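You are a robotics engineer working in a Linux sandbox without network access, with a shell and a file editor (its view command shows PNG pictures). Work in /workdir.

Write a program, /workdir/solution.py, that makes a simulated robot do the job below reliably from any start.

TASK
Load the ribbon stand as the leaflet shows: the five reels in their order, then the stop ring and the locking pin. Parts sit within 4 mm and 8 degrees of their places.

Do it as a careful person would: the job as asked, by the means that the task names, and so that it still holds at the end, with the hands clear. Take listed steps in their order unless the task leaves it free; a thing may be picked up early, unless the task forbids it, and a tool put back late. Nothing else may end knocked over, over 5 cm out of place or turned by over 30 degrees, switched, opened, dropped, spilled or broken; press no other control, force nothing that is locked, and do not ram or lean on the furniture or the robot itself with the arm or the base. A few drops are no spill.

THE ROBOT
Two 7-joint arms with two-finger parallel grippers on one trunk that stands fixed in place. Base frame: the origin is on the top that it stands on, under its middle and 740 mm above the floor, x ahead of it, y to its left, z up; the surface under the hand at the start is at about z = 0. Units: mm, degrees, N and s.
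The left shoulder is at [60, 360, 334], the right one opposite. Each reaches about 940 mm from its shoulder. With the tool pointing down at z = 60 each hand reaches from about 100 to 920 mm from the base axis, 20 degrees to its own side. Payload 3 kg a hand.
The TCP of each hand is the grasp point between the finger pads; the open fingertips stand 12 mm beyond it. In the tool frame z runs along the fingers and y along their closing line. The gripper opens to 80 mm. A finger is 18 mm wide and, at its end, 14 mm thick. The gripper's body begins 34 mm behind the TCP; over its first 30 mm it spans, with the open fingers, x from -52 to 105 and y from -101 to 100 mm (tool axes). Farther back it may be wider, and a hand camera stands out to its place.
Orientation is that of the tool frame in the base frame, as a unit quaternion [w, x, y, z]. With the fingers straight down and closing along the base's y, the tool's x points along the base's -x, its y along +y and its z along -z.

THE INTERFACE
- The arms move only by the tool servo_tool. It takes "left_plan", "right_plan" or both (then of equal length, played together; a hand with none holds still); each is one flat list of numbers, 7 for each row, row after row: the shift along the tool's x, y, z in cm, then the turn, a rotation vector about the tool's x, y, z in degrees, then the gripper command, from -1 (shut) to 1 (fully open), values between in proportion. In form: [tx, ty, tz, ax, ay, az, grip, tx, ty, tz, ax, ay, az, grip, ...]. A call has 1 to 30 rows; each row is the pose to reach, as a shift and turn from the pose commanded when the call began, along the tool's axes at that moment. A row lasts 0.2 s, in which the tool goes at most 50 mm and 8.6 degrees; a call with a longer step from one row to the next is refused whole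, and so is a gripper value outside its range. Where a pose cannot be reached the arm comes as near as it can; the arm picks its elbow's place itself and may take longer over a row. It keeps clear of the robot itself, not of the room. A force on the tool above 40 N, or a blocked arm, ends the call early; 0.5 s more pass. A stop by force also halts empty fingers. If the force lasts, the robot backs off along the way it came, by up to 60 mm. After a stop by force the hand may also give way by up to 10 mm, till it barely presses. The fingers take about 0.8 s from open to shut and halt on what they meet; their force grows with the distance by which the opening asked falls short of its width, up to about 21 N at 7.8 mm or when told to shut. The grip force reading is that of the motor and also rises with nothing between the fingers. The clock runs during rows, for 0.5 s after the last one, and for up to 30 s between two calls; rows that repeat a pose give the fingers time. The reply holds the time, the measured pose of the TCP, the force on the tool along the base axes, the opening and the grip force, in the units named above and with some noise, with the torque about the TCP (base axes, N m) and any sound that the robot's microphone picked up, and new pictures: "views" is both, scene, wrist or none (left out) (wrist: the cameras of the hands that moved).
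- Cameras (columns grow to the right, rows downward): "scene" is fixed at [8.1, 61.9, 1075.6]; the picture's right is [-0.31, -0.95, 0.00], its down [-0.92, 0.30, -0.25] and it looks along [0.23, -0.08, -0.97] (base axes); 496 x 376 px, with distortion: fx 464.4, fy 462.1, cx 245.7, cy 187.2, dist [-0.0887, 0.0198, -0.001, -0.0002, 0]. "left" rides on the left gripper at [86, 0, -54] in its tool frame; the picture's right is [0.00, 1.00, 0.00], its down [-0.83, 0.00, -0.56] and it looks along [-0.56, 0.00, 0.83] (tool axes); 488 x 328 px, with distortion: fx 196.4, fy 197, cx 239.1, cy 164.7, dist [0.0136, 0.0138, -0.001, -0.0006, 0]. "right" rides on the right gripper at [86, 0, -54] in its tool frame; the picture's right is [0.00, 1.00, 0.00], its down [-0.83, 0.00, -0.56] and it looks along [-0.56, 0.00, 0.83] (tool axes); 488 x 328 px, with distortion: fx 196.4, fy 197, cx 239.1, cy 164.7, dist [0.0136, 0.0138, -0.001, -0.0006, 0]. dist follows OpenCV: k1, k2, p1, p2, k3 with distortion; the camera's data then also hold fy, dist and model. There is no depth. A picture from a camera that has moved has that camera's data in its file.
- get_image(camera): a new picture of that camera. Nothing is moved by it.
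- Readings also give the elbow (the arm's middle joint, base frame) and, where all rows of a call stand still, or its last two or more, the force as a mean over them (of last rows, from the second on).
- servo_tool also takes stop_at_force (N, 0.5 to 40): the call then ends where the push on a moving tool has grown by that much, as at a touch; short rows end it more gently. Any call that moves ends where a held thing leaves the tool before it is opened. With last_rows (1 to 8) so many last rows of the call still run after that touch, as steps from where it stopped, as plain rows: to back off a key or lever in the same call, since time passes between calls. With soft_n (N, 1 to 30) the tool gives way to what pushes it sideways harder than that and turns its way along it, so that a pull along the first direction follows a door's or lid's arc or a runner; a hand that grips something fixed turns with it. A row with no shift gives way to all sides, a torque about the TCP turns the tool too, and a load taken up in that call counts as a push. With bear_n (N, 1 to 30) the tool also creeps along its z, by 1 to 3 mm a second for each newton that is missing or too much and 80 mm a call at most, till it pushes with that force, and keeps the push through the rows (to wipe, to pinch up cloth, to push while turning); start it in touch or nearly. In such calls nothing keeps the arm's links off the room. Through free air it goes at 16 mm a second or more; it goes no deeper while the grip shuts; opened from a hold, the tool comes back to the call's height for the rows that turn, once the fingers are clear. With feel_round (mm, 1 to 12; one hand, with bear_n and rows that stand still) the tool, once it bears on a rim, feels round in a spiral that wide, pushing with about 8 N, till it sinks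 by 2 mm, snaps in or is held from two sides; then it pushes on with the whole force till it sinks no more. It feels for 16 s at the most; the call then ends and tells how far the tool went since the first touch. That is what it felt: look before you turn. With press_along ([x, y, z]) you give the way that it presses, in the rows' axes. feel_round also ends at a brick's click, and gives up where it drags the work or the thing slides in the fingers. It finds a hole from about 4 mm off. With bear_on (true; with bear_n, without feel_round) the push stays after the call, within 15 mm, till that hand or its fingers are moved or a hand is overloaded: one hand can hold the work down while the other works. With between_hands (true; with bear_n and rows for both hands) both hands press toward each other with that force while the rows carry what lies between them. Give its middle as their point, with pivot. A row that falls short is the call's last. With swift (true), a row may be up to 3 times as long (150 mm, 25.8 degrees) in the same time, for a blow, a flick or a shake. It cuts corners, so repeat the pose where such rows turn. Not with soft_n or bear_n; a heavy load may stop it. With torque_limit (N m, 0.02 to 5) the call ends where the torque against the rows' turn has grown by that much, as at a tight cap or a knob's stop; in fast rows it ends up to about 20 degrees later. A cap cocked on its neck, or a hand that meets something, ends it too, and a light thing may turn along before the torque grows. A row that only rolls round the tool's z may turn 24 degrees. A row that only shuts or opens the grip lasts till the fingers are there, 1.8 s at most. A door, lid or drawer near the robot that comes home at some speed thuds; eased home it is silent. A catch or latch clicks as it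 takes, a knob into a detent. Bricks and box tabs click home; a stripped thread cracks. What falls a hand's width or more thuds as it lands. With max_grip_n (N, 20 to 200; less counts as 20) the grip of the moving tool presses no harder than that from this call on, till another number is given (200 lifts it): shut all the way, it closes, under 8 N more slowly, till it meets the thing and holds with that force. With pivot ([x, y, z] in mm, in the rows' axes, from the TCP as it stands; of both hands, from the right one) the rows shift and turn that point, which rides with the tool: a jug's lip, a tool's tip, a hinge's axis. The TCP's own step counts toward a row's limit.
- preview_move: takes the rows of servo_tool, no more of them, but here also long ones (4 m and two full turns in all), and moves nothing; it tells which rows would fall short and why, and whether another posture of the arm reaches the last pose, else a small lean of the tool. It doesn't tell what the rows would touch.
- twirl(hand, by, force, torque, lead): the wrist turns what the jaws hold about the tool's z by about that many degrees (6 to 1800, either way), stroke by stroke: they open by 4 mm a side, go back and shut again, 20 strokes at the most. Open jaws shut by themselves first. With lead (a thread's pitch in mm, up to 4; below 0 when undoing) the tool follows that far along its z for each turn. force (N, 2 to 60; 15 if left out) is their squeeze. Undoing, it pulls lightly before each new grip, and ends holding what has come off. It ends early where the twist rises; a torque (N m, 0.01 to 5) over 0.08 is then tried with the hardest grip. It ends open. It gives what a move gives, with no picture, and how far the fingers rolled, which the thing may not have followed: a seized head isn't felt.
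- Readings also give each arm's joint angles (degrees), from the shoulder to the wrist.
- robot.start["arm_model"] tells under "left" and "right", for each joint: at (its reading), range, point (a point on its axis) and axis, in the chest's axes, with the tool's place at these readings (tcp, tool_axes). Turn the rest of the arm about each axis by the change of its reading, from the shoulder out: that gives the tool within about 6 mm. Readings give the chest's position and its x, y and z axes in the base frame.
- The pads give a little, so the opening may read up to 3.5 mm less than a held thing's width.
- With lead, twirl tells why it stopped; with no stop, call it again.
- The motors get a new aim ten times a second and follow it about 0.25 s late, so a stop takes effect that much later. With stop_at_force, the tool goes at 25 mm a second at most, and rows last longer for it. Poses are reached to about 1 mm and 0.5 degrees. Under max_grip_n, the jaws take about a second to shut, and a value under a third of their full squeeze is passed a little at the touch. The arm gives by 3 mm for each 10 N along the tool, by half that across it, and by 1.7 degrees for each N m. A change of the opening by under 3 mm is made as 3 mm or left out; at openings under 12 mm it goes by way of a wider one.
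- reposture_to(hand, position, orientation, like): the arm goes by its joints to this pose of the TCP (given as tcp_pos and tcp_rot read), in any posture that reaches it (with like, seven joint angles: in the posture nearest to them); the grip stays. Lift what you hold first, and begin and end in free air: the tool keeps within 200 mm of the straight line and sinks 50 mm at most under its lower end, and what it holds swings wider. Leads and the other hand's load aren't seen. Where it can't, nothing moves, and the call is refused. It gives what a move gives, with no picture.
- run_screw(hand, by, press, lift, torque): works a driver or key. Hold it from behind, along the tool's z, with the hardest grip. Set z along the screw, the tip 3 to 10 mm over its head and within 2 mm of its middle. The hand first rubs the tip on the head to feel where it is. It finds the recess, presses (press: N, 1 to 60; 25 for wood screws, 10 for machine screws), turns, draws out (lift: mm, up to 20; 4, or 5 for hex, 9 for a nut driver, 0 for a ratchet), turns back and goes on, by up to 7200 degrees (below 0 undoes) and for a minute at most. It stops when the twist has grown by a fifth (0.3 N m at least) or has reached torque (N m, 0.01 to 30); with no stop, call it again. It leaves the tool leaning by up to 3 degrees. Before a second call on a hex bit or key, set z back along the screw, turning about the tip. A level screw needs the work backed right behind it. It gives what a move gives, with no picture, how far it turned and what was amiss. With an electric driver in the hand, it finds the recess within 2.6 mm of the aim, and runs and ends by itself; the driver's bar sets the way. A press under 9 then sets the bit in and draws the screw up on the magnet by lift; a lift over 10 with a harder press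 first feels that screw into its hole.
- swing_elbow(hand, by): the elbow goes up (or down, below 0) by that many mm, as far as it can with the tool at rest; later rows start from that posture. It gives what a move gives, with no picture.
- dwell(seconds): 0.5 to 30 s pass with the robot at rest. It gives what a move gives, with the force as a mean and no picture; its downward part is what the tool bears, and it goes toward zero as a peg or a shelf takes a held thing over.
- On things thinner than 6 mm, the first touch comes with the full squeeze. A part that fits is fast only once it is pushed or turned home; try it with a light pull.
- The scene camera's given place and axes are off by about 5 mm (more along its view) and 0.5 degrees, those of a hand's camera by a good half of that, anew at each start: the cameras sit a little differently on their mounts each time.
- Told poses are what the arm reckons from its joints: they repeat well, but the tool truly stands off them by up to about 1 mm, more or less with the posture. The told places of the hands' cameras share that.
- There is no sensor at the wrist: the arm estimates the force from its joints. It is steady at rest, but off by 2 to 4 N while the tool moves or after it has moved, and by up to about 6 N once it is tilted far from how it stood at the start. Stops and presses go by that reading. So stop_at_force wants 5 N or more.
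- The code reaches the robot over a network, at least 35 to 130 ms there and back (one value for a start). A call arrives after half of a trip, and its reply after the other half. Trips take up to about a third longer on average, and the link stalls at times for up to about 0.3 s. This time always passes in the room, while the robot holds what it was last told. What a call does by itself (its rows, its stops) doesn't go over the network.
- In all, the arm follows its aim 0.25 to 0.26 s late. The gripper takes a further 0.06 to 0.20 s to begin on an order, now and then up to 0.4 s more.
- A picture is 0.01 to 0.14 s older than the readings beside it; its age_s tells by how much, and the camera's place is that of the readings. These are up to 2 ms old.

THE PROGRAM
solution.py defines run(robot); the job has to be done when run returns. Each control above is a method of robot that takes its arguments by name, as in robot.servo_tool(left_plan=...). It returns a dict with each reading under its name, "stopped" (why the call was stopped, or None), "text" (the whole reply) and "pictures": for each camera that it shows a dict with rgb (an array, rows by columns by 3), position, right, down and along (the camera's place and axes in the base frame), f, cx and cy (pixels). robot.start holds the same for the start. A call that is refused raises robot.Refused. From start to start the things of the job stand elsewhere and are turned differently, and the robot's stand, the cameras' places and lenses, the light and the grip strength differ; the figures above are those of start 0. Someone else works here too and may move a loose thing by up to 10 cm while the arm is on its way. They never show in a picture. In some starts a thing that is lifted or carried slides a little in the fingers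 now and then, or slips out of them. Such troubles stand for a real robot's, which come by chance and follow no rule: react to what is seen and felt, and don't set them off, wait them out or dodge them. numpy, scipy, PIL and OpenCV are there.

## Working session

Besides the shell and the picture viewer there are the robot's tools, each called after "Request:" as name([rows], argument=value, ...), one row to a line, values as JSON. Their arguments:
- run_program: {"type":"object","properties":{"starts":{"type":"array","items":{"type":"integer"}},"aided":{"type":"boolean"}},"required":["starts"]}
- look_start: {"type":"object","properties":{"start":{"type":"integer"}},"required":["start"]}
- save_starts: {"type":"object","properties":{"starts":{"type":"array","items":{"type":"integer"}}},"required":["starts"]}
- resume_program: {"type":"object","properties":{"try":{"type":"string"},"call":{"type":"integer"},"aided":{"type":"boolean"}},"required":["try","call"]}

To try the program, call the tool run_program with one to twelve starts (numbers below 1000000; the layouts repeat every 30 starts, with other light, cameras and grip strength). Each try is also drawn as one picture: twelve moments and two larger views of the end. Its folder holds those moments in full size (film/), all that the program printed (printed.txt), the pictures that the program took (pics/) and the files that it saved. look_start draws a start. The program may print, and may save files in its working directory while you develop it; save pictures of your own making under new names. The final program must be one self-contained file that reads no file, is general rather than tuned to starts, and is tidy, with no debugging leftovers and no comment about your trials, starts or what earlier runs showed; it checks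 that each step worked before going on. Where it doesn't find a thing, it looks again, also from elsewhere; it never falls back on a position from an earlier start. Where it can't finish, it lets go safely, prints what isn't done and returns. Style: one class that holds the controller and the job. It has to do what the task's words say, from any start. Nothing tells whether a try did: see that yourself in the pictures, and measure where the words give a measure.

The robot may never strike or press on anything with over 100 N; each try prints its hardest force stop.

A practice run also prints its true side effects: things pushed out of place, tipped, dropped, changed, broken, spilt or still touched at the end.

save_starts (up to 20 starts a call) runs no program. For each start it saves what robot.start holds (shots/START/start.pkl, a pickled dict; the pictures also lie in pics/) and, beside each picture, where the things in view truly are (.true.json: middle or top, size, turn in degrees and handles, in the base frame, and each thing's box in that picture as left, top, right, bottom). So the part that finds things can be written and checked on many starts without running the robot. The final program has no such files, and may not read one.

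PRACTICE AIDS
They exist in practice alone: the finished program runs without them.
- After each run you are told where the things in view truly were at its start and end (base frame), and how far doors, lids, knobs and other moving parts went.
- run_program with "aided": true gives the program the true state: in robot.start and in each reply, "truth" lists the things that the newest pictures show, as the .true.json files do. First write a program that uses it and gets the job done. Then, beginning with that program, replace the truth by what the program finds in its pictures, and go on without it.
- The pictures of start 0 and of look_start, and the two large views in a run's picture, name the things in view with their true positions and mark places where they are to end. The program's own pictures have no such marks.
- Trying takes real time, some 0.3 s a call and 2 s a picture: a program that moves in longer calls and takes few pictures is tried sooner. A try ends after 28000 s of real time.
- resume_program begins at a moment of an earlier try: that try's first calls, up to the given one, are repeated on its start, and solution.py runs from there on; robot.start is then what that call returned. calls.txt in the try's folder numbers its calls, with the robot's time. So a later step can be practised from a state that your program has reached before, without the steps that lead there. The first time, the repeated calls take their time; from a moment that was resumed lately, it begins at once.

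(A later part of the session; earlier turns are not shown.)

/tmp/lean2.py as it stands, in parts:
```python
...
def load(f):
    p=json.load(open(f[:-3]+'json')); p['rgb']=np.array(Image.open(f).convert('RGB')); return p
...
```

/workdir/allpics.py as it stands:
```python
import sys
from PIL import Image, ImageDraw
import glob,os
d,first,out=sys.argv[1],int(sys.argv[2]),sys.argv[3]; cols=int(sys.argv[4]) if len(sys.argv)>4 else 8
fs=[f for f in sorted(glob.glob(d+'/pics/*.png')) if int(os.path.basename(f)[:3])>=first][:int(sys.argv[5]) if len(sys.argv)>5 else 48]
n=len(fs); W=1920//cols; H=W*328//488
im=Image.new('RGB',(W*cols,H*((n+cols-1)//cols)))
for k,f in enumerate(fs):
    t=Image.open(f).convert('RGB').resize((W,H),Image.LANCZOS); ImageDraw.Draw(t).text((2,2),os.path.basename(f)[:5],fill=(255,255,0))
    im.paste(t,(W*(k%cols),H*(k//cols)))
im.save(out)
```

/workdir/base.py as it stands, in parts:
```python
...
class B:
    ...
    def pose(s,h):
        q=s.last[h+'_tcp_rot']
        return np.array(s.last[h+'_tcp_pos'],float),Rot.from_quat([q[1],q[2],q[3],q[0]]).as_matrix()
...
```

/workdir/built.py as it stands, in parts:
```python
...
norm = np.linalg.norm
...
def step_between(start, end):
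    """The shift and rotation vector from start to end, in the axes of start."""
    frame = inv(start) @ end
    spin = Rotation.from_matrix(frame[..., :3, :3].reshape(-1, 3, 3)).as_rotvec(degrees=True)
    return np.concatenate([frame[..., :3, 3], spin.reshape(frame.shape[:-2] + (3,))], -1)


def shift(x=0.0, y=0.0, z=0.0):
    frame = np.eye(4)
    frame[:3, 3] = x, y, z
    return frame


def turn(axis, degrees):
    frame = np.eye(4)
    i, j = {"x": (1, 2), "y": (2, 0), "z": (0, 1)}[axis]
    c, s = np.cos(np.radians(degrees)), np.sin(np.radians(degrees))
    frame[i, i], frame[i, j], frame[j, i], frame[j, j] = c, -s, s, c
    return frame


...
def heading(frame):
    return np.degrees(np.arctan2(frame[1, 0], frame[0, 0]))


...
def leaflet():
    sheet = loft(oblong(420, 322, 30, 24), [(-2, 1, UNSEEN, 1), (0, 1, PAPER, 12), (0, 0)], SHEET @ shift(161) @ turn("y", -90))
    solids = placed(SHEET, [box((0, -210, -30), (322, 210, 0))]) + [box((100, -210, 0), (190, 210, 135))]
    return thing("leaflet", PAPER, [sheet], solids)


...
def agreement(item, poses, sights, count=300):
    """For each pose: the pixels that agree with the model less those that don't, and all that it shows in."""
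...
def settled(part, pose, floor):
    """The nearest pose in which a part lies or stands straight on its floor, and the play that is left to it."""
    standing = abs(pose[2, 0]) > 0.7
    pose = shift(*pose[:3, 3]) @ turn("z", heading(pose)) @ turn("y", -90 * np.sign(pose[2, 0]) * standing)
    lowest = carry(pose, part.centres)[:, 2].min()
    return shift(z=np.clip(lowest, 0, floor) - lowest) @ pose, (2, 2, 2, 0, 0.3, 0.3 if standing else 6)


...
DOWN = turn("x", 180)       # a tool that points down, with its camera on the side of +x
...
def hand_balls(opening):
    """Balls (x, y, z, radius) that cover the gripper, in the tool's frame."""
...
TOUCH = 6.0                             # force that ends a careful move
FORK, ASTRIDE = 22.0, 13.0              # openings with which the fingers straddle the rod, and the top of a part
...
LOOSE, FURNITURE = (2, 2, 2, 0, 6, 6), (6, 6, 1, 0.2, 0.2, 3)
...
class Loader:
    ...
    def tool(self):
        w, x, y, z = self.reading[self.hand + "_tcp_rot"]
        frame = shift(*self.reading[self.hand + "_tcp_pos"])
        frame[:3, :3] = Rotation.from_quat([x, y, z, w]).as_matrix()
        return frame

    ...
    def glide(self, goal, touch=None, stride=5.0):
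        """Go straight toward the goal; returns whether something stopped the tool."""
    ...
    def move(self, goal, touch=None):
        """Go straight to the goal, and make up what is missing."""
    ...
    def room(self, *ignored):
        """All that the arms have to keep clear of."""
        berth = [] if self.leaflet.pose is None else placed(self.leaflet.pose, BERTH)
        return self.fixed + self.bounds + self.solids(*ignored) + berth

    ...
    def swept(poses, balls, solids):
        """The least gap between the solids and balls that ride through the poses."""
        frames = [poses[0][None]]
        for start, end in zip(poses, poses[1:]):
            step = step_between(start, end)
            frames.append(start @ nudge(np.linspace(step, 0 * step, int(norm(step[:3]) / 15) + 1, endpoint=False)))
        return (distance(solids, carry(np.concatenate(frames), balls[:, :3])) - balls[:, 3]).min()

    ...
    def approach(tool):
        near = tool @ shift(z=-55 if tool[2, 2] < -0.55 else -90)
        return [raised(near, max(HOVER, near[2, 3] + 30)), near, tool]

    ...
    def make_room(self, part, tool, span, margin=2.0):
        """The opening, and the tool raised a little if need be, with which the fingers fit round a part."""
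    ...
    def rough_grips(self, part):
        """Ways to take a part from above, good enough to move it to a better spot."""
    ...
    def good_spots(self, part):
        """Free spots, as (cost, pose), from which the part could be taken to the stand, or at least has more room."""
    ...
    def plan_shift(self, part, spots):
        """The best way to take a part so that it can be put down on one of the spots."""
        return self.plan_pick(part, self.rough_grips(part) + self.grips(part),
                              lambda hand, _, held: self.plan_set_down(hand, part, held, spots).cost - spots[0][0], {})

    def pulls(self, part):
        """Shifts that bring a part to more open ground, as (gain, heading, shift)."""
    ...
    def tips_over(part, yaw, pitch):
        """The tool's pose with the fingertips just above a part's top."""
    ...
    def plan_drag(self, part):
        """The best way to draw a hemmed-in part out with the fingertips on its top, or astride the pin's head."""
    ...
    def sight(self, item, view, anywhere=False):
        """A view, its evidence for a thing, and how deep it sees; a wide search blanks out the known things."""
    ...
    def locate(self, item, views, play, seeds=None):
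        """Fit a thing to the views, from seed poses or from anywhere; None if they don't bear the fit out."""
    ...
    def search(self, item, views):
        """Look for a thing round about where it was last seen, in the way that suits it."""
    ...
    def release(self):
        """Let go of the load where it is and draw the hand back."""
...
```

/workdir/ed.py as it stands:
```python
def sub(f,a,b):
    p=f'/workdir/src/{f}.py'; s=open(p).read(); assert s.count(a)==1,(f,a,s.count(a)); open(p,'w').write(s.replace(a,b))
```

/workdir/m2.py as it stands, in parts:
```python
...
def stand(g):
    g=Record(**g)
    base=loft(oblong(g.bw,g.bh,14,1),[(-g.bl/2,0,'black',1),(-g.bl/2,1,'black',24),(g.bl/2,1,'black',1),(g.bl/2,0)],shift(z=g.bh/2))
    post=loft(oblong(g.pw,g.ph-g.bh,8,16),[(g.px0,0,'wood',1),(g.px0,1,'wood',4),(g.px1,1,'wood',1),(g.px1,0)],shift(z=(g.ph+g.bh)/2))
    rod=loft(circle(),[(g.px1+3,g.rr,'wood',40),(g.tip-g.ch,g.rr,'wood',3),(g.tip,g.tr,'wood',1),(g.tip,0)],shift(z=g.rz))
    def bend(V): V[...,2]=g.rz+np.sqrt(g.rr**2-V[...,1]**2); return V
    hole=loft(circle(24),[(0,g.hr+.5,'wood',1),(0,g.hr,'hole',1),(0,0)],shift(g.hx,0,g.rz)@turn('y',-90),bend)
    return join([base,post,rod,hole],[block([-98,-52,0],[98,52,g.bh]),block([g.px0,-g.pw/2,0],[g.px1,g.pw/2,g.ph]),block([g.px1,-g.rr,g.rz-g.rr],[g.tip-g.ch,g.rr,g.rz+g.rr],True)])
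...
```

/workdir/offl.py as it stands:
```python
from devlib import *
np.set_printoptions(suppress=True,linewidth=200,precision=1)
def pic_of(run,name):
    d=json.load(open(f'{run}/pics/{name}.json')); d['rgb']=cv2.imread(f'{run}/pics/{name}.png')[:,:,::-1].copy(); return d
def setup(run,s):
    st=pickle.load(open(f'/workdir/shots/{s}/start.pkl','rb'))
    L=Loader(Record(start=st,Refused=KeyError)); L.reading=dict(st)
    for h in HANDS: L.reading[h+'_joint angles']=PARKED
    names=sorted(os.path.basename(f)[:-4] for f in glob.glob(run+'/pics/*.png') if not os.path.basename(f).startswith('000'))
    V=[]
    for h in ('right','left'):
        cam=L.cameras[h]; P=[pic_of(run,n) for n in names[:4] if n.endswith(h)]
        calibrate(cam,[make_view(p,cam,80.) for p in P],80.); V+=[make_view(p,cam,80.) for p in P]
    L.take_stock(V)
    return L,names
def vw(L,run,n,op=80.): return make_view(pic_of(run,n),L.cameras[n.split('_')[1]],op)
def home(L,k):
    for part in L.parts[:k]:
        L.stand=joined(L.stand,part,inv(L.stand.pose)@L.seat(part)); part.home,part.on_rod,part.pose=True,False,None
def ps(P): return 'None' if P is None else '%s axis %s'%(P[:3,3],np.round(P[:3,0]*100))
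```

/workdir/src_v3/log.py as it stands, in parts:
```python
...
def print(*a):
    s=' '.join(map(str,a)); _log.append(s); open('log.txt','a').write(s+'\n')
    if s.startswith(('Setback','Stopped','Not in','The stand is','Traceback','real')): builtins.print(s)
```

View /workdir/v/a297.png

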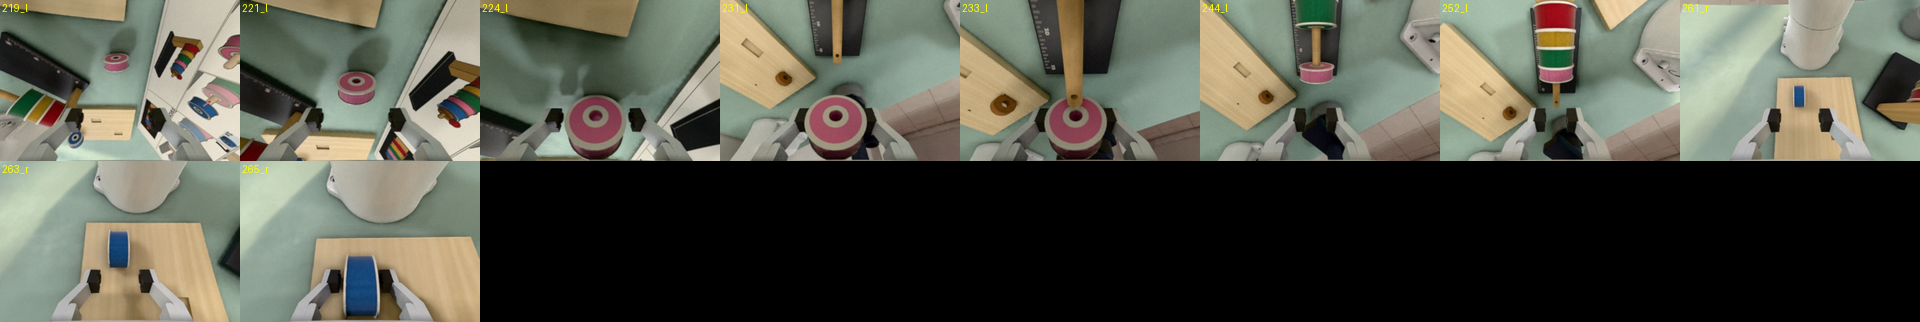

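View /workdir/runs/075_start297/film.png

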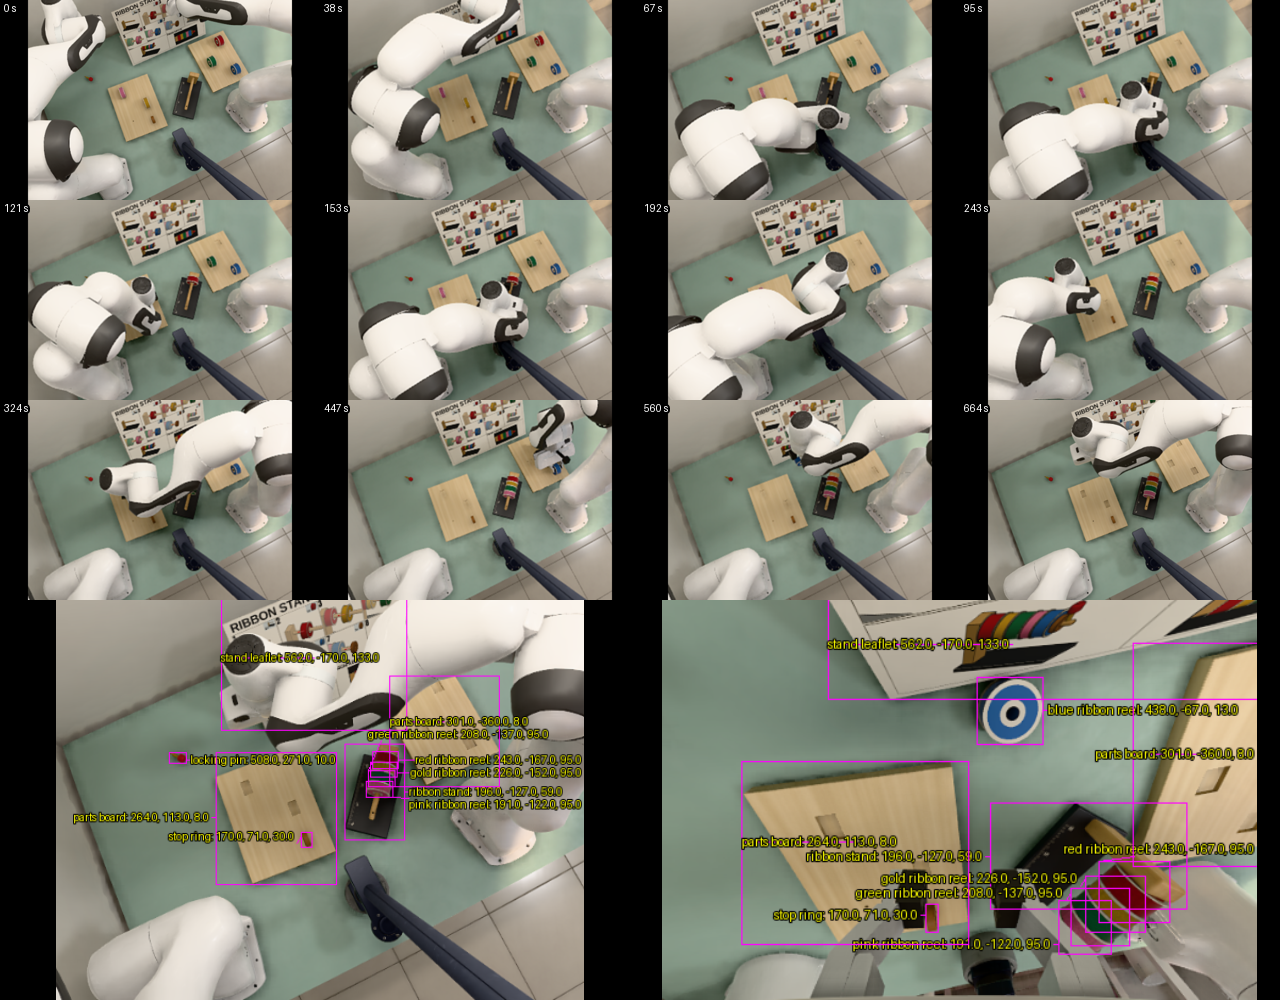

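View /workdir/v/a300.png

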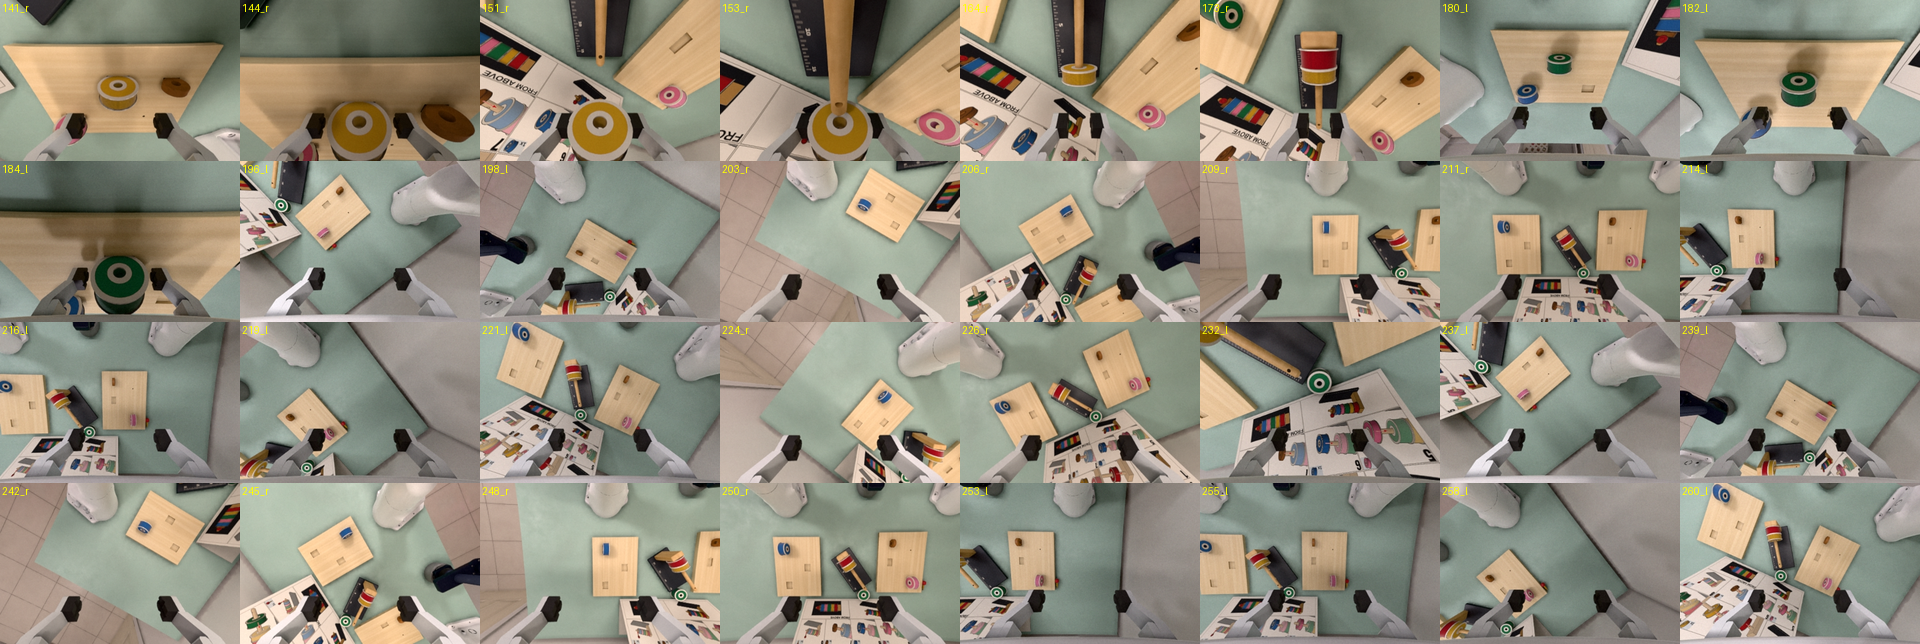

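```bash
cd /workdir && cat > solution.py <<'E'
import pickle
def run(robot):
    s=robot.start
    print(s['text'][:1500])
    pickle.dump(s,open('at.pkl','wb'))
    for c in ('scene','right','left'): robot.get_image(camera=c)
E
cat > z10.py <<'E'
from offl import *
run='runs/076_start300'; L,names=setup(run,300); home(L,2); g=L.parts[2]
g.pose=shift(489,-9,13.1)@turn('y',90); print(ps(L.stand.pose),ps(L.leaflet.pose),[ps(b.pose) for b in L.boards])
pickle.dump({k:v for k,v in vars(L).items() if k not in('robot','viewpoints','troubles','overview')},open('v/L300.pkl','wb'))
for grp in (['196_left','198_left','203_right','206_right'],['209_right','211_right','214_left','216_left'],['219_left','221_left','224_right','226_right'],['232_left']):
    P=L.locate(g,[vw(L,run,n) for n in grp],LOOSE); print(grp,ps(P),L.last[3],flush=True)
L.hand='left'
pl=list(L.pulls(g)); print('pulls',[(round(a),round(w),round(norm(p[:3,3]))) for a,w,p in pl])
solids,balls=L.room(g),hand_balls(ASTRIDE); out=[]
for yaw in range(0,360,15):
    for pitch in range(-60,61,10):
        low=shift(z=-4)@L.tips_over(g,yaw,pitch)
        out.append((L.swept([low,L.approach(low)[1]],balls,solids),yaw,pitch))
print([(round(a,1),b,c) for a,b,c in sorted(out)[::-1][:20]])
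t=time.time(); print(L.plan_drag(g).cost,time.time()-t)
out=[]
for grip in L.rough_grips(g):
    for rise in (6,11):
        out.append((L.swept(L.approach(shift(z=rise)@grip.tool),hand_balls(grip.span+6),solids),rise,np.round(grip.tool[:3,2],2),np.round(grip.tool[:3,0],2))) if grip.cost<2.5 else 0
print(sorted(out,key=lambda r:-r[0])[:5])
E
timeout 280 python3 z10.py > /tmp/z10.txt 2>&1 &
sleep 1
```

```text
(no output)
```

Request:
resume_program(try="075_start297", call=236)

```text
start 297: the program ran to its end; ended at 459 s after 3 calls; force stops 0; side effects: ribbons blue is still touched; picture: runs/078_start297/film.png
truly, at the start (base frame, mm): ribbon stand middle [197.0, -127.0, 59.0], turned 139.0 degrees; red ribbon reel middle [385.0, -407.0, 39.0], turned 179.0 degrees; gold ribbon reel middle [255.0, 64.0, 39.0], turned 175.0 degrees; green ribbon reel middle [302.0, -315.0, 39.0], turned 179.0 degrees; pink ribbon reel middle [352.0, 146.0, 39.0], turned 175.0 degrees; blue ribbon reel middle [215.0, -403.0, 39.0], turned 179.0 degrees; stop ring middle [170.0, 71.0, 30.0], turned 175.0 degrees; locking pin middle [508.0, 271.0, 10.0], turned 130.0 degrees; stand leaflet middle [562.0, -170.0, 133.0], turned -91.0 degrees; parts board middle [301.0, -360.0, 8.0], turned -91.0 degrees; parts board middle [264.0, 113.0, 8.0], turned -95.0 degrees
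truly, at the end (base frame, mm): ribbon stand middle [196.0, -127.0, 59.0], turned 139.0 degrees; red ribbon reel middle [243.0, -167.0, 95.0], turned -131.0 degrees; gold ribbon reel middle [226.0, -152.0, 95.0], turned -123.0 degrees; green ribbon reel middle [208.0, -137.0, 95.0], turned 47.0 degrees; pink ribbon reel middle [191.0, -122.0, 95.0], turned 49.0 degrees; blue ribbon reel middle [380.0, -71.0, 28.0], turned 90.0 degrees; stop ring middle [170.0, 71.0, 30.0], turned 176.0 degrees; locking pin middle [508.0, 271.0, 10.0], turned 130.0 degrees; stand leaflet middle [562.0, -170.0, 133.0], turned -91.0 degrees; parts board middle [264.0, 113.0, 8.0], turned -95.0 degrees; parts board middle [301.0, -360.0, 8.0], turned -91.0 degrees
time: 458.3
left_tcp_pos: [249.7, 360.2, 696.4]
left_tcp_rot: [0.001, 0.0, 1.0, 0.001]
left_ft_force: [2.5, 0.7, -0.7]
left_moment: [-0.02, 0.18, 0.01]
left_gripper_width: 21.8
left_finger_force: 0.2
left_joint angles: [0.1, -45.1, 0.0, 100.1, -0.1, 124.9, 0.0]
left_elbow: [-106.1, 360.0, 615.0]
right_tcp_pos: [380.1, -79.2, 62.6]
right_tcp_rot: [-0.002, -0.706, 0.708, -0.001]
right_ft_force: [0.4, -0.8, 0.9]
right_moment: [0.16, -0.05, 0.04]
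right_gripper_width: 25.3
right_finger_force: 28.1
right_joint angles: [37.6, 14.6, 3.0, 150.4, -3.3, 15.3, -46.1]
right_elbow: [183.1, -259.1, 618.8]
right joints allow a turn about the tool's z of: [210.0, -210.0]
chest position: [0.1, 0.2, 334.1]
chest axes: [[1.0, 0.0, 0.0], [0.0, 1.0, 0.0], [0.0, 0.0, 1.0]]
stopped in row 24 (right hand): the force on the tool changed by as much as was asked; the commanded pose now lies on the row's line, as far along as the tool got
```

```bash
cd /workdir && cp final_v3.py solution.py; cat /tmp/z10.txt; ls runs | tail -2
```

```text
[372.1 -66.    0. ] axis [82. 57.  0.] [518.7 -81.    0. ] axis [100.  -0.   0.] ['[335.9 158.7   0. ] axis [100.  -0.   0.]', '[ 357.7 -319.4    0. ] axis [100.   1.   0.]']
['196_left', '198_left', '203_right', '206_right'] [486.5 -13.5  15.5] axis [  -0.   -0. -100.] [0.36, 0.44, 0.65, 0.65, 0.4, 0.46, 0.66, 0.65, 118.0, 128.0, 341.0, 362.0, 100.0, 120.0, 346.0, 348.0]
['209_right', '211_right', '214_left', '216_left'] [485.8 -11.   13.1] axis [   0.   -0. -100.] [0.52, 0.43, 0.64, 0.64, 0.5, 0.43, 0.65, 0.65, 105.0, 56.0, 607.0, 580.0, 114.0, 138.0, 534.0, 561.0]
['219_left', '221_left', '224_right', '226_right'] [489.3 -11.2  20.8] axis [ 33.   0. -95.] [0.42, 0.45, 0.71, 0.7, 0.5, 0.47, 0.74, 0.74, 116.0, 126.0, 222.0, 233.0, 95.0, 120.0, 268.0, 320.0]
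['232_left'] [487.9  -9.7  13.3] axis [  -0.   -0. -100.] [0.27, 0.31, 0.95, 0.96, 0.29, 0.31, 0.95, 0.95, 301.0, 239.0, 900.0, 885.0, 472.0, 332.0, 903.0, 879.0]
pulls []
[(np.float64(7.8), 165, -10), (np.float64(3.1), 165, 0), (np.float64(0.8), 300, -50), (np.float64(0.2), 150, 0), (np.float64(-3.2), 180, -10), (np.float64(-3.3), 315, -60), (np.float64(-3.3), 300, -60), (np.float64(-4.3), 195, -20), (np.float64(-4.4), 165, -20), (np.float64(-4.6), 300, -40), (np.float64(-6.2), 180, -20), (np.float64(-6.3), 45, -10), (np.float64(-6.3), 225, 10), (np.float64(-7.3), 30, -10), (np.float64(-7.4), 150, -10), (np.float64(-7.4), 180, 0), (np.float64(-7.5), 345, -10), (np.float64(-7.5), 165, 10), (np.float64(-7.8), 210, -10), (np.float64(-8.4), 0, -10)]
inf 0.08467793464660645
[(np.float64(0.508890084531183), 11, array([-0.2,  0. , -1. ]), array([-0.9,  0.2,  0.3])), (np.float64(0.14566362289902202), 11, array([-0.1,  0. , -1. ]), array([-0.9,  0.3,  0.1])), (np.float64(0.09999999999998899), 11, array([ 0.,  0., -1.]), array([-0.9,  0.3,  0. ])), (np.float64(0.09999999999998899), 11, array([ 0.,  0., -1.]), array([-0.9,  0.3,  0. ])), (np.float64(0.09999999999998899), 11, array([ 0.,  0., -1.]), array([-0.9,  0.3,  0. ]))]
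076_start309
078_start297
```

```bash
cd /workdir && python3 - <<'E'
from ed import sub
sub('g_job','''        """Put the load on one of the spots, or else on any free one."""''','''        """Put the load on one of the spots, or else on any free one; it may hang lower than it was taken."""''')
sub('g_job','''        self.move(shift(z=30) @ plan.tool, touch=TOUCH + 2)
        self.glide(shift(z=-12) @ plan.tool, TOUCH, stride=1.5)
        self.release()
''','''        self.move(shift(z=45) @ plan.tool, touch=TOUCH + 2)
        self.glide(shift(z=-12) @ plan.tool, TOUCH, stride=1.5)
        self.release()
        part.pose = settled(part, part.pose, 0)[0]
''')
sub('e_job','''        grips = []
        for yaw, pitch, aside in itertools.product(yaws, range(-65, 66, 5), (0, 3, -3, 6, -6)):
            tool = shift(*frame[:3, 3]) @ turn("z", heading(frame) + yaw) @ shift(aside) @ turn("y", pitch) @ DOWN
''','''        offsets = [(aside, 0) for aside in (0, 3, -3, 6, -6)]
        if not lying and part.width >= 20:      # a flat reel can also be held by its upper rim
            offsets.append((0, part.width / 2 - 6))
        grips = []
        for yaw, pitch, (aside, up) in itertools.product(yaws, range(-65, 66, 5), offsets):
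            tool = shift(*frame[:3, 3]) @ turn("z", heading(frame) + yaw) @ shift(aside, 0, up) @ turn("y", pitch) @ DOWN
''')
sub('e_job','''cost = abs(pitch) / 15 + abs(aside) / 4 + 4 * aslant''','''cost = abs(pitch) / 15 + (abs(aside) + up) / 4 + 4 * aslant''')
sub('e_job','''        self.rightings = 0 ''','''        self.bumps = []             # the tool's poses at which the hand met something meanwhile
        self.rightings = 0 ''')
sub('e_job','''            if self.glide(goal, touch):
                raise''','''            if self.glide(goal, touch):
                self.bumps.append(self.tool())
                raise''')
sub('e_job','''            costs[(gaps < 0) |''','''            for bump in self.bumps:
                costs += 2 * np.exp(-np.sum((step_between(bump, np.array(poses)) / np.repeat([35, 15], 3)) ** 2, 1).min())
            costs[(gaps < 0) |''')
sub('g_job','''        if part.home:
            self.setbacks = 0
''','''        if part.home:
            self.setbacks, self.bumps = 0, []
''')
E
cat > z11.py <<'E'
from offl import *
st=pickle.load(open('shots/300/start.pkl','rb')); L=Loader(Record(start=st,Refused=KeyError)); vars(L).update(pickle.load(open('v/L300.pkl','rb'))); L.hand='left'; L.bumps=[np.eye(4)]
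g=L.parts[2]
for P in (shift(487.9,-9.7,13.3),shift(485.8,-11,13.1)):
    g.pose=P@turn('y',90); t=time.time()
    if P[0,3]>487: spots=L.good_spots(g); print(len(spots),[round(s[0],1) for s in spots[:6]],time.time()-t,flush=True)
    p=L.plan_shift(g,spots); print(p.cost,time.time()-t,flush=True)
    if p.cost<np.inf:
        o,tool=L.make_room(g,p.grip.tool,p.grip.span); print(p.hand,o,tool[:3,3],tool[:3,2]*10,tool[:3,0]*10)
E
timeout 250 python3 z11.py > /tmp/z11.txt 2>&1 &
ls runs/075_start299/pics | grep png | tail -48 | tr '\n' ' '; python3 allpics.py runs/075_start299 280 v/a299.png 7 42; python3 allpics.py runs/076_start309 170 v/a309.png 6 30
```

```text
123_left.png 134_left.png 144_left.png 147_left.png 149_left.png 152_left.png 159_left.png 162_left.png 173_left.png 182_left.png 187_left.png 189_left.png 192_left.png 201_left.png 204_left.png 214_left.png 223_left.png 230_right.png 232_right.png 234_right.png 242_right.png 244_right.png 258_left.png 266_left.png 273_right.png 278_right.png 283_right.png 285_right.png 289_left.png 291_left.png 297_right.png 301_right.png 307_left.png 309_left.png 318_right.png 321_right.png 328_left.png 330_left.png 338_right.png 341_right.png 343_right.png 350_right.png 352_right.png 354_right.png 385_left.png 392_right.png 394_right.png 406_left.png 
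```

View /workdir/v/a299.png

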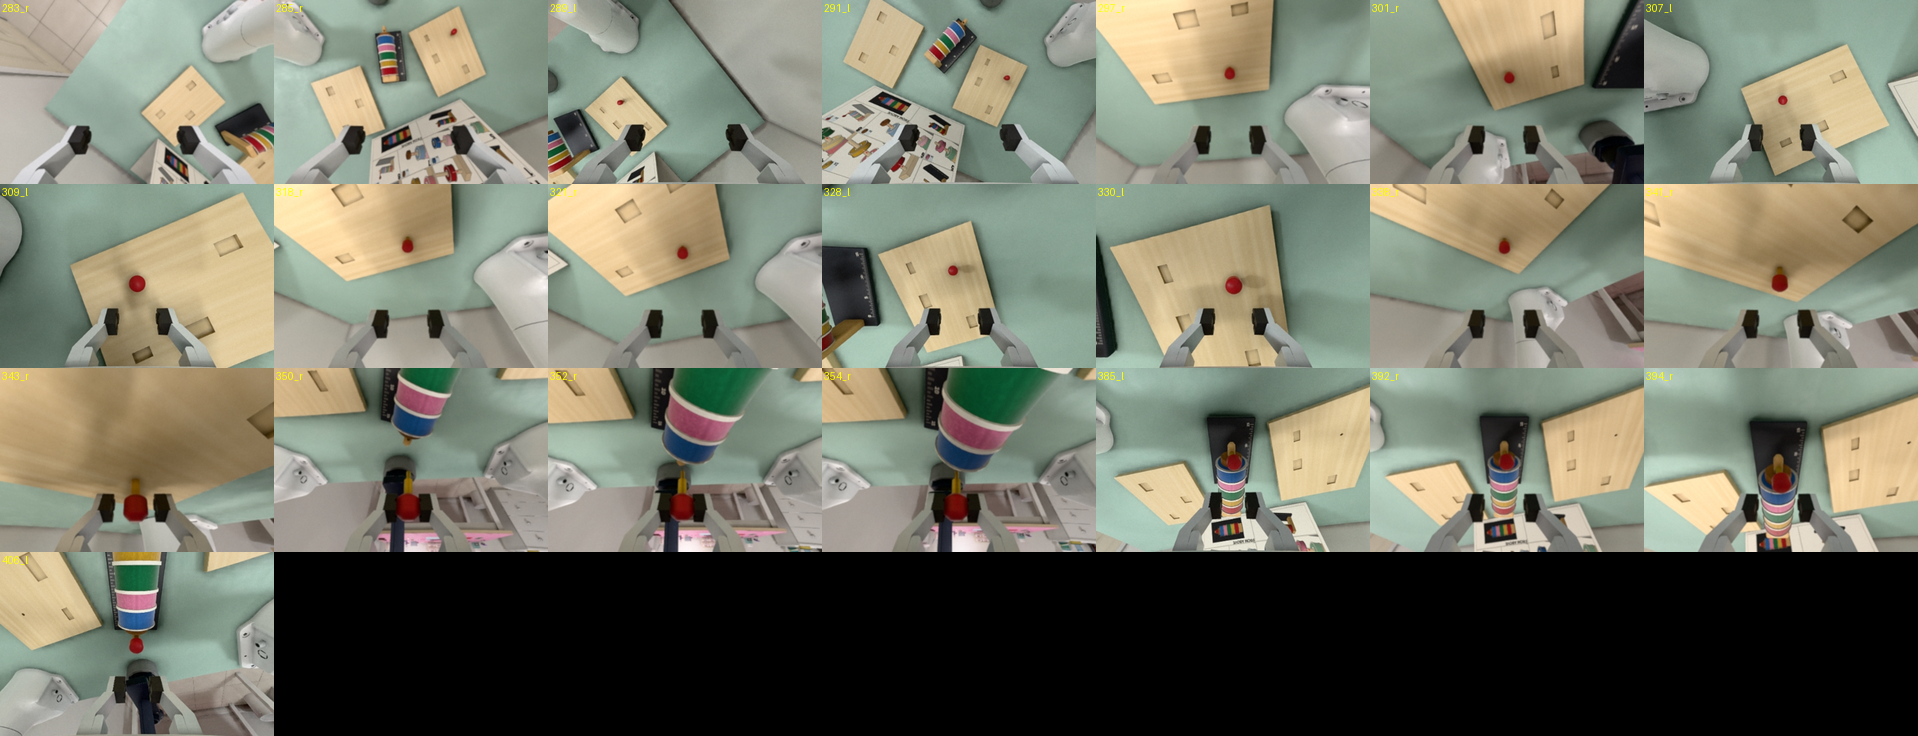

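View /workdir/v/a309.png

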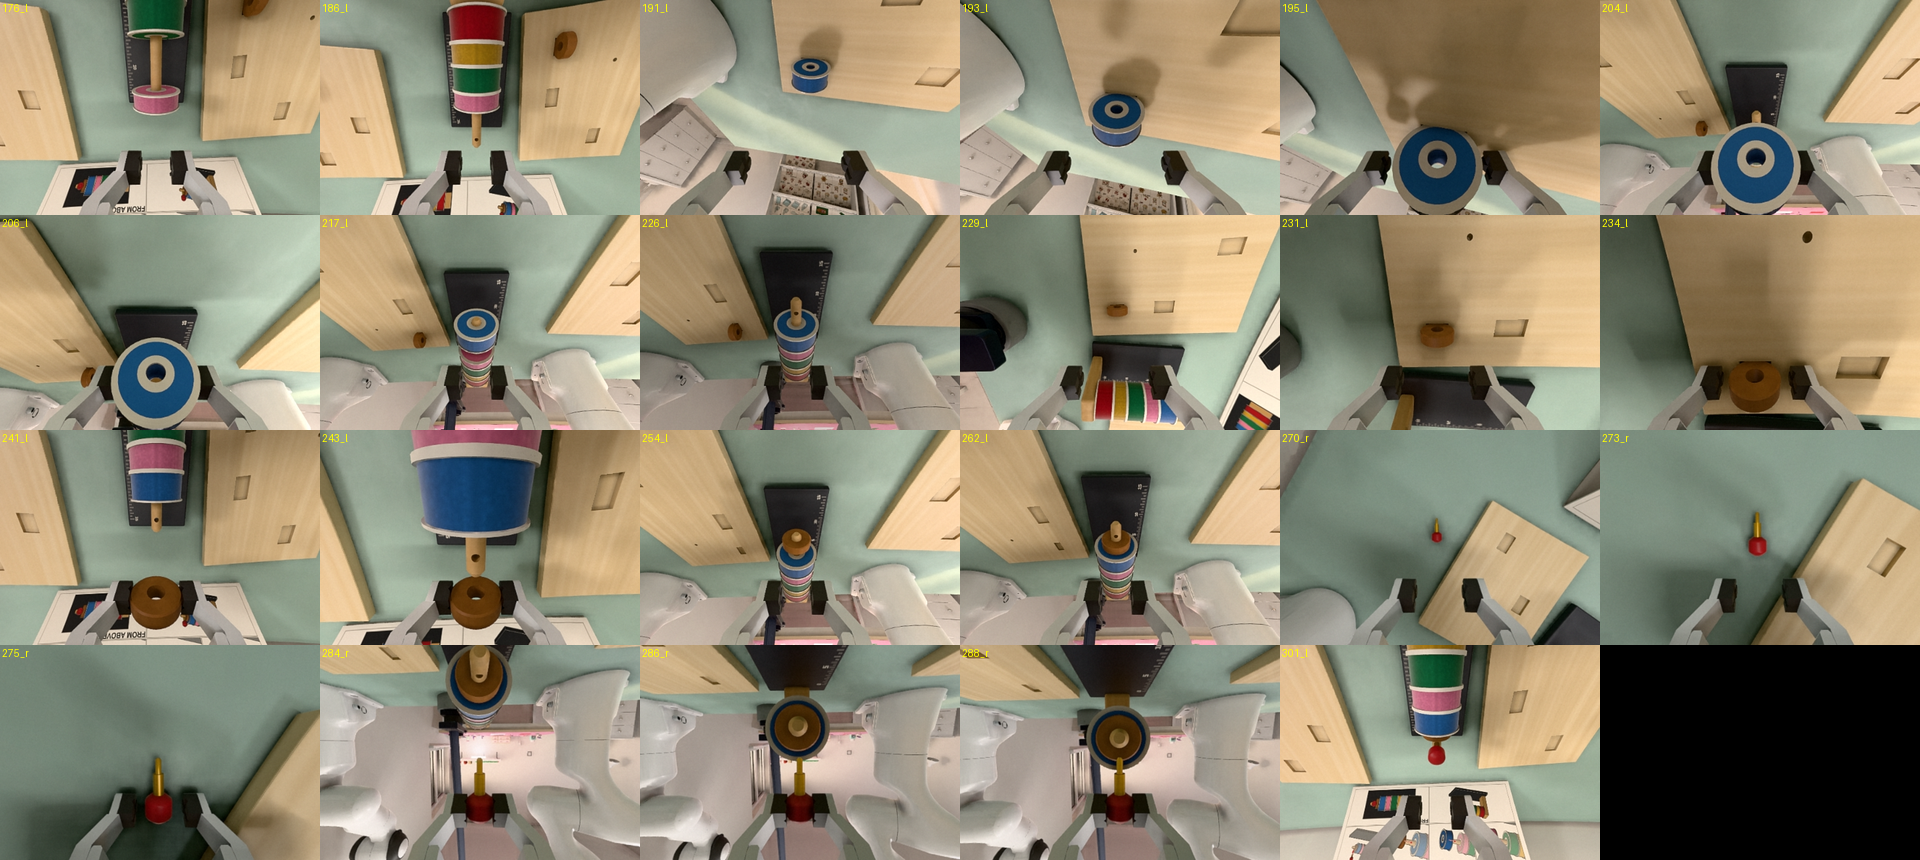

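```bash
cd /workdir && cat > z12.py <<'E'
from offl import *
run='runs/075_start299'; L,names=setup(run,299); print('first',ps(L.pin.pose)); home(L,6); pin=L.pin
pickle.dump({k:v for k,v in vars(L).items() if k not in('robot','viewpoints','troubles','overview')},open('v/L299.pkl','wb'))
P0=pin.pose.copy(); T=shift(266,188,41.5)@turn('y',90)
for n in ['273_right','278_right','297_right','301_right','307_left','309_left','318_right','321_right','328_left','330_left','338_right','341_right']:
    v=vw(L,run,n,36); pin.pose=T.copy()
    a=L.search(pin,[v]); la=L.last[3]; f=L.locate(pin,[v],LOOSE); lf=L.last[3]
    s=[L.sight(pin,v)]
    print(n,'\n   seeded',ps(a),la,'\n   fresh',ps(f),lf,'\n   ',[agreement(pin,p[None],s)[0].round() for p in (a,f) if p is not None],flush=True)
E
timeout 200 python3 z12.py; cat /tmp/z11.txt
```

```text
first [265.5 188.1  41.5] axis [   0.   -0. -100.]
273_right 
   seeded [266.9 188.8  39.8] axis [  -0.    0. -100.] [0.67, 0.53, 247.0, 253.0] 
   fresh [261.5 194.4  26.3] axis [67. 75.  0.] [0.43, 0.47, 0.45, 0.76, 0.42, 0.42, 0.32, 0.39, 318.0, 317.0, 310.0, 250.0, 320.0, 321.0, 278.0, 296.0] 
    [array([247.]), array([317.])]
278_right 
   seeded [265.9 189.   40.2] axis [  -0.   -0. -100.] [0.88, 0.69, 192.0, 188.0] 
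   fresh [266.5 189.5  24.9] axis [ 56.  64. -52.] [0.52, 0.5, 0.46, 0.49, 0.37, 0.43, 0.3, 0.69, 216.0, 219.0, 208.0, 205.0, 213.0, 219.0, 208.0, 208.0] 
    [array([192.]), array([208.])]
297_right 
   seeded [267.6 189.1  37.9] axis [   0.    0. -100.] [0.67, 0.79, 237.0, 244.0] 
   fresh [268.5 197.   24. ] axis [-99.  11.  -0.] [0.46, 0.41, 0.33, 0.34, 0.35, 0.4, 0.46, 0.43, 302.0, 309.0, 294.0, 293.0, 307.0, 308.0, 278.0, 292.0] 
    [array([244.]), array([302.])]
301_right 
   seeded [267.  188.9  39.9] axis [  -0.   -0. -100.] [0.55, 0.4, 241.0, 241.0] 
   fresh [259.5 191.   23.7] axis [-29.  96.   0.] [0.45, 0.49, 0.79, 0.43, 0.44, 0.43, 0.48, 0.34, 308.0, 295.0, 246.0, 305.0, 314.0, 297.0, 283.0, 275.0] 
    [array([241.]), array([295.])]
307_left 
   seeded [266.  189.3  40.2] axis [   0.    0. -100.] [1.0, 1.0, 205.0, 208.0] 
   fresh [266.1 189.3  38.8] axis [   0.    0. -100.] [0.56, 0.54, 1.0, 0.53, 0.49, 0.47, 0.43, 201.0, 203.0, 210.0, 197.0, 195.0, 199.0, 207.0] 
    [array([205.]), array([210.])]
309_left 
   seeded [265.7 189.   39.4] axis [  -0.   -0. -100.] [1.0, 1.0, 673.0, 678.0] 
   fresh [265.7 188.9  40.3] axis [  -0.   -0. -100.] [0.27, 0.28, 0.26, 1.0, 0.37, 0.36, 0.4, 693.0, 695.0, 683.0, 681.0, 701.0, 705.0, 708.0] 
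    [array([673.]), array([681.])]
318_right 
   seeded [267.  188.7  39.6] axis [   0.    0. -100.] [0.75, 0.73, 286.0, 258.0] 
   fresh [267.8 190.1  37.5] axis [   0.    0. -100.] [0.3, 0.44, 0.96, 0.45, 0.33, 0.43, 0.49, 342.0, 364.0, 279.0, 262.0, 349.0, 365.0, 348.0] 
    [array([286.]), array([279.])]
321_right 
   seeded [267.9 189.8  36.5] axis [   0.    0. -100.] [0.62, 0.83, 259.0, 266.0] 
   fresh [270.4 195.5  26.4] axis [-85.  53.  -0.] [0.45, 0.43, 0.79, 0.31, 0.46, 0.34, 0.43, 0.35, 338.0, 316.0, 255.0, 284.0, 333.0, 318.0, 298.0, 309.0] 
    [array([262.]), array([338.])]
328_left 
   seeded [265.5 188.   39.9] axis [   0.   -0. -100.] [0.83, 0.71, 230.0, 233.0] 
   fresh [266.5 187.5  36.5] axis [   0.   -0. -100.] [0.65, 0.66, 1.0, 0.74, 0.44, 0.66, 259.0, 260.0, 227.0, 227.0, 266.0, 260.0] 
    [array([230.]), array([225.])]
330_left 
   seeded [266.3 187.7  39.1] axis [   0.    0. -100.] [0.9, 0.9, 686.0, 677.0] 
   fresh [266.4 187.7  38.8] axis [   0.    0. -100.] [0.37, 0.37, 0.93, 0.9, 0.32, 0.34, 0.4, 733.0, 729.0, 676.0, 682.0, 766.0, 761.0, 715.0] 
    [array([686.]), array([676.])]
338_right 
   seeded [265.9 190.3  38.2] axis [   0.    0. -100.] [0.71, 0.85, 285.0, 290.0] 
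   fresh [265.4 191.2  36.8] axis [  -0.   -0. -100.] [0.25, 0.33, 0.38, 0.93, 0.31, 0.35, 0.49, 349.0, 346.0, 277.0, 307.0, 369.0, 362.0, 367.0] 
    [array([290.]), array([307.])]
341_right 
   seeded [265.7 190.5  39.4] axis [   0.    0. -100.] [0.99, 0.95, 630.0, 643.0] 
   fresh [265.7 190.5  39.4] axis [   0.    0. -100.] [0.16, 0.31, 0.97, 0.99, 0.22, 0.4, 0.41, 0.41, 516.0, 414.0, 648.0, 647.0, 737.0, 773.0, 802.0, 802.0] 
    [array([630.]), array([648.])]
32 [np.float64(0.5), np.float64(0.5), np.float64(0.5), np.float64(0.6), np.float64(2.2), np.float64(2.2)] 4.517411231994629
13.90221516916128 33.97438597679138
```

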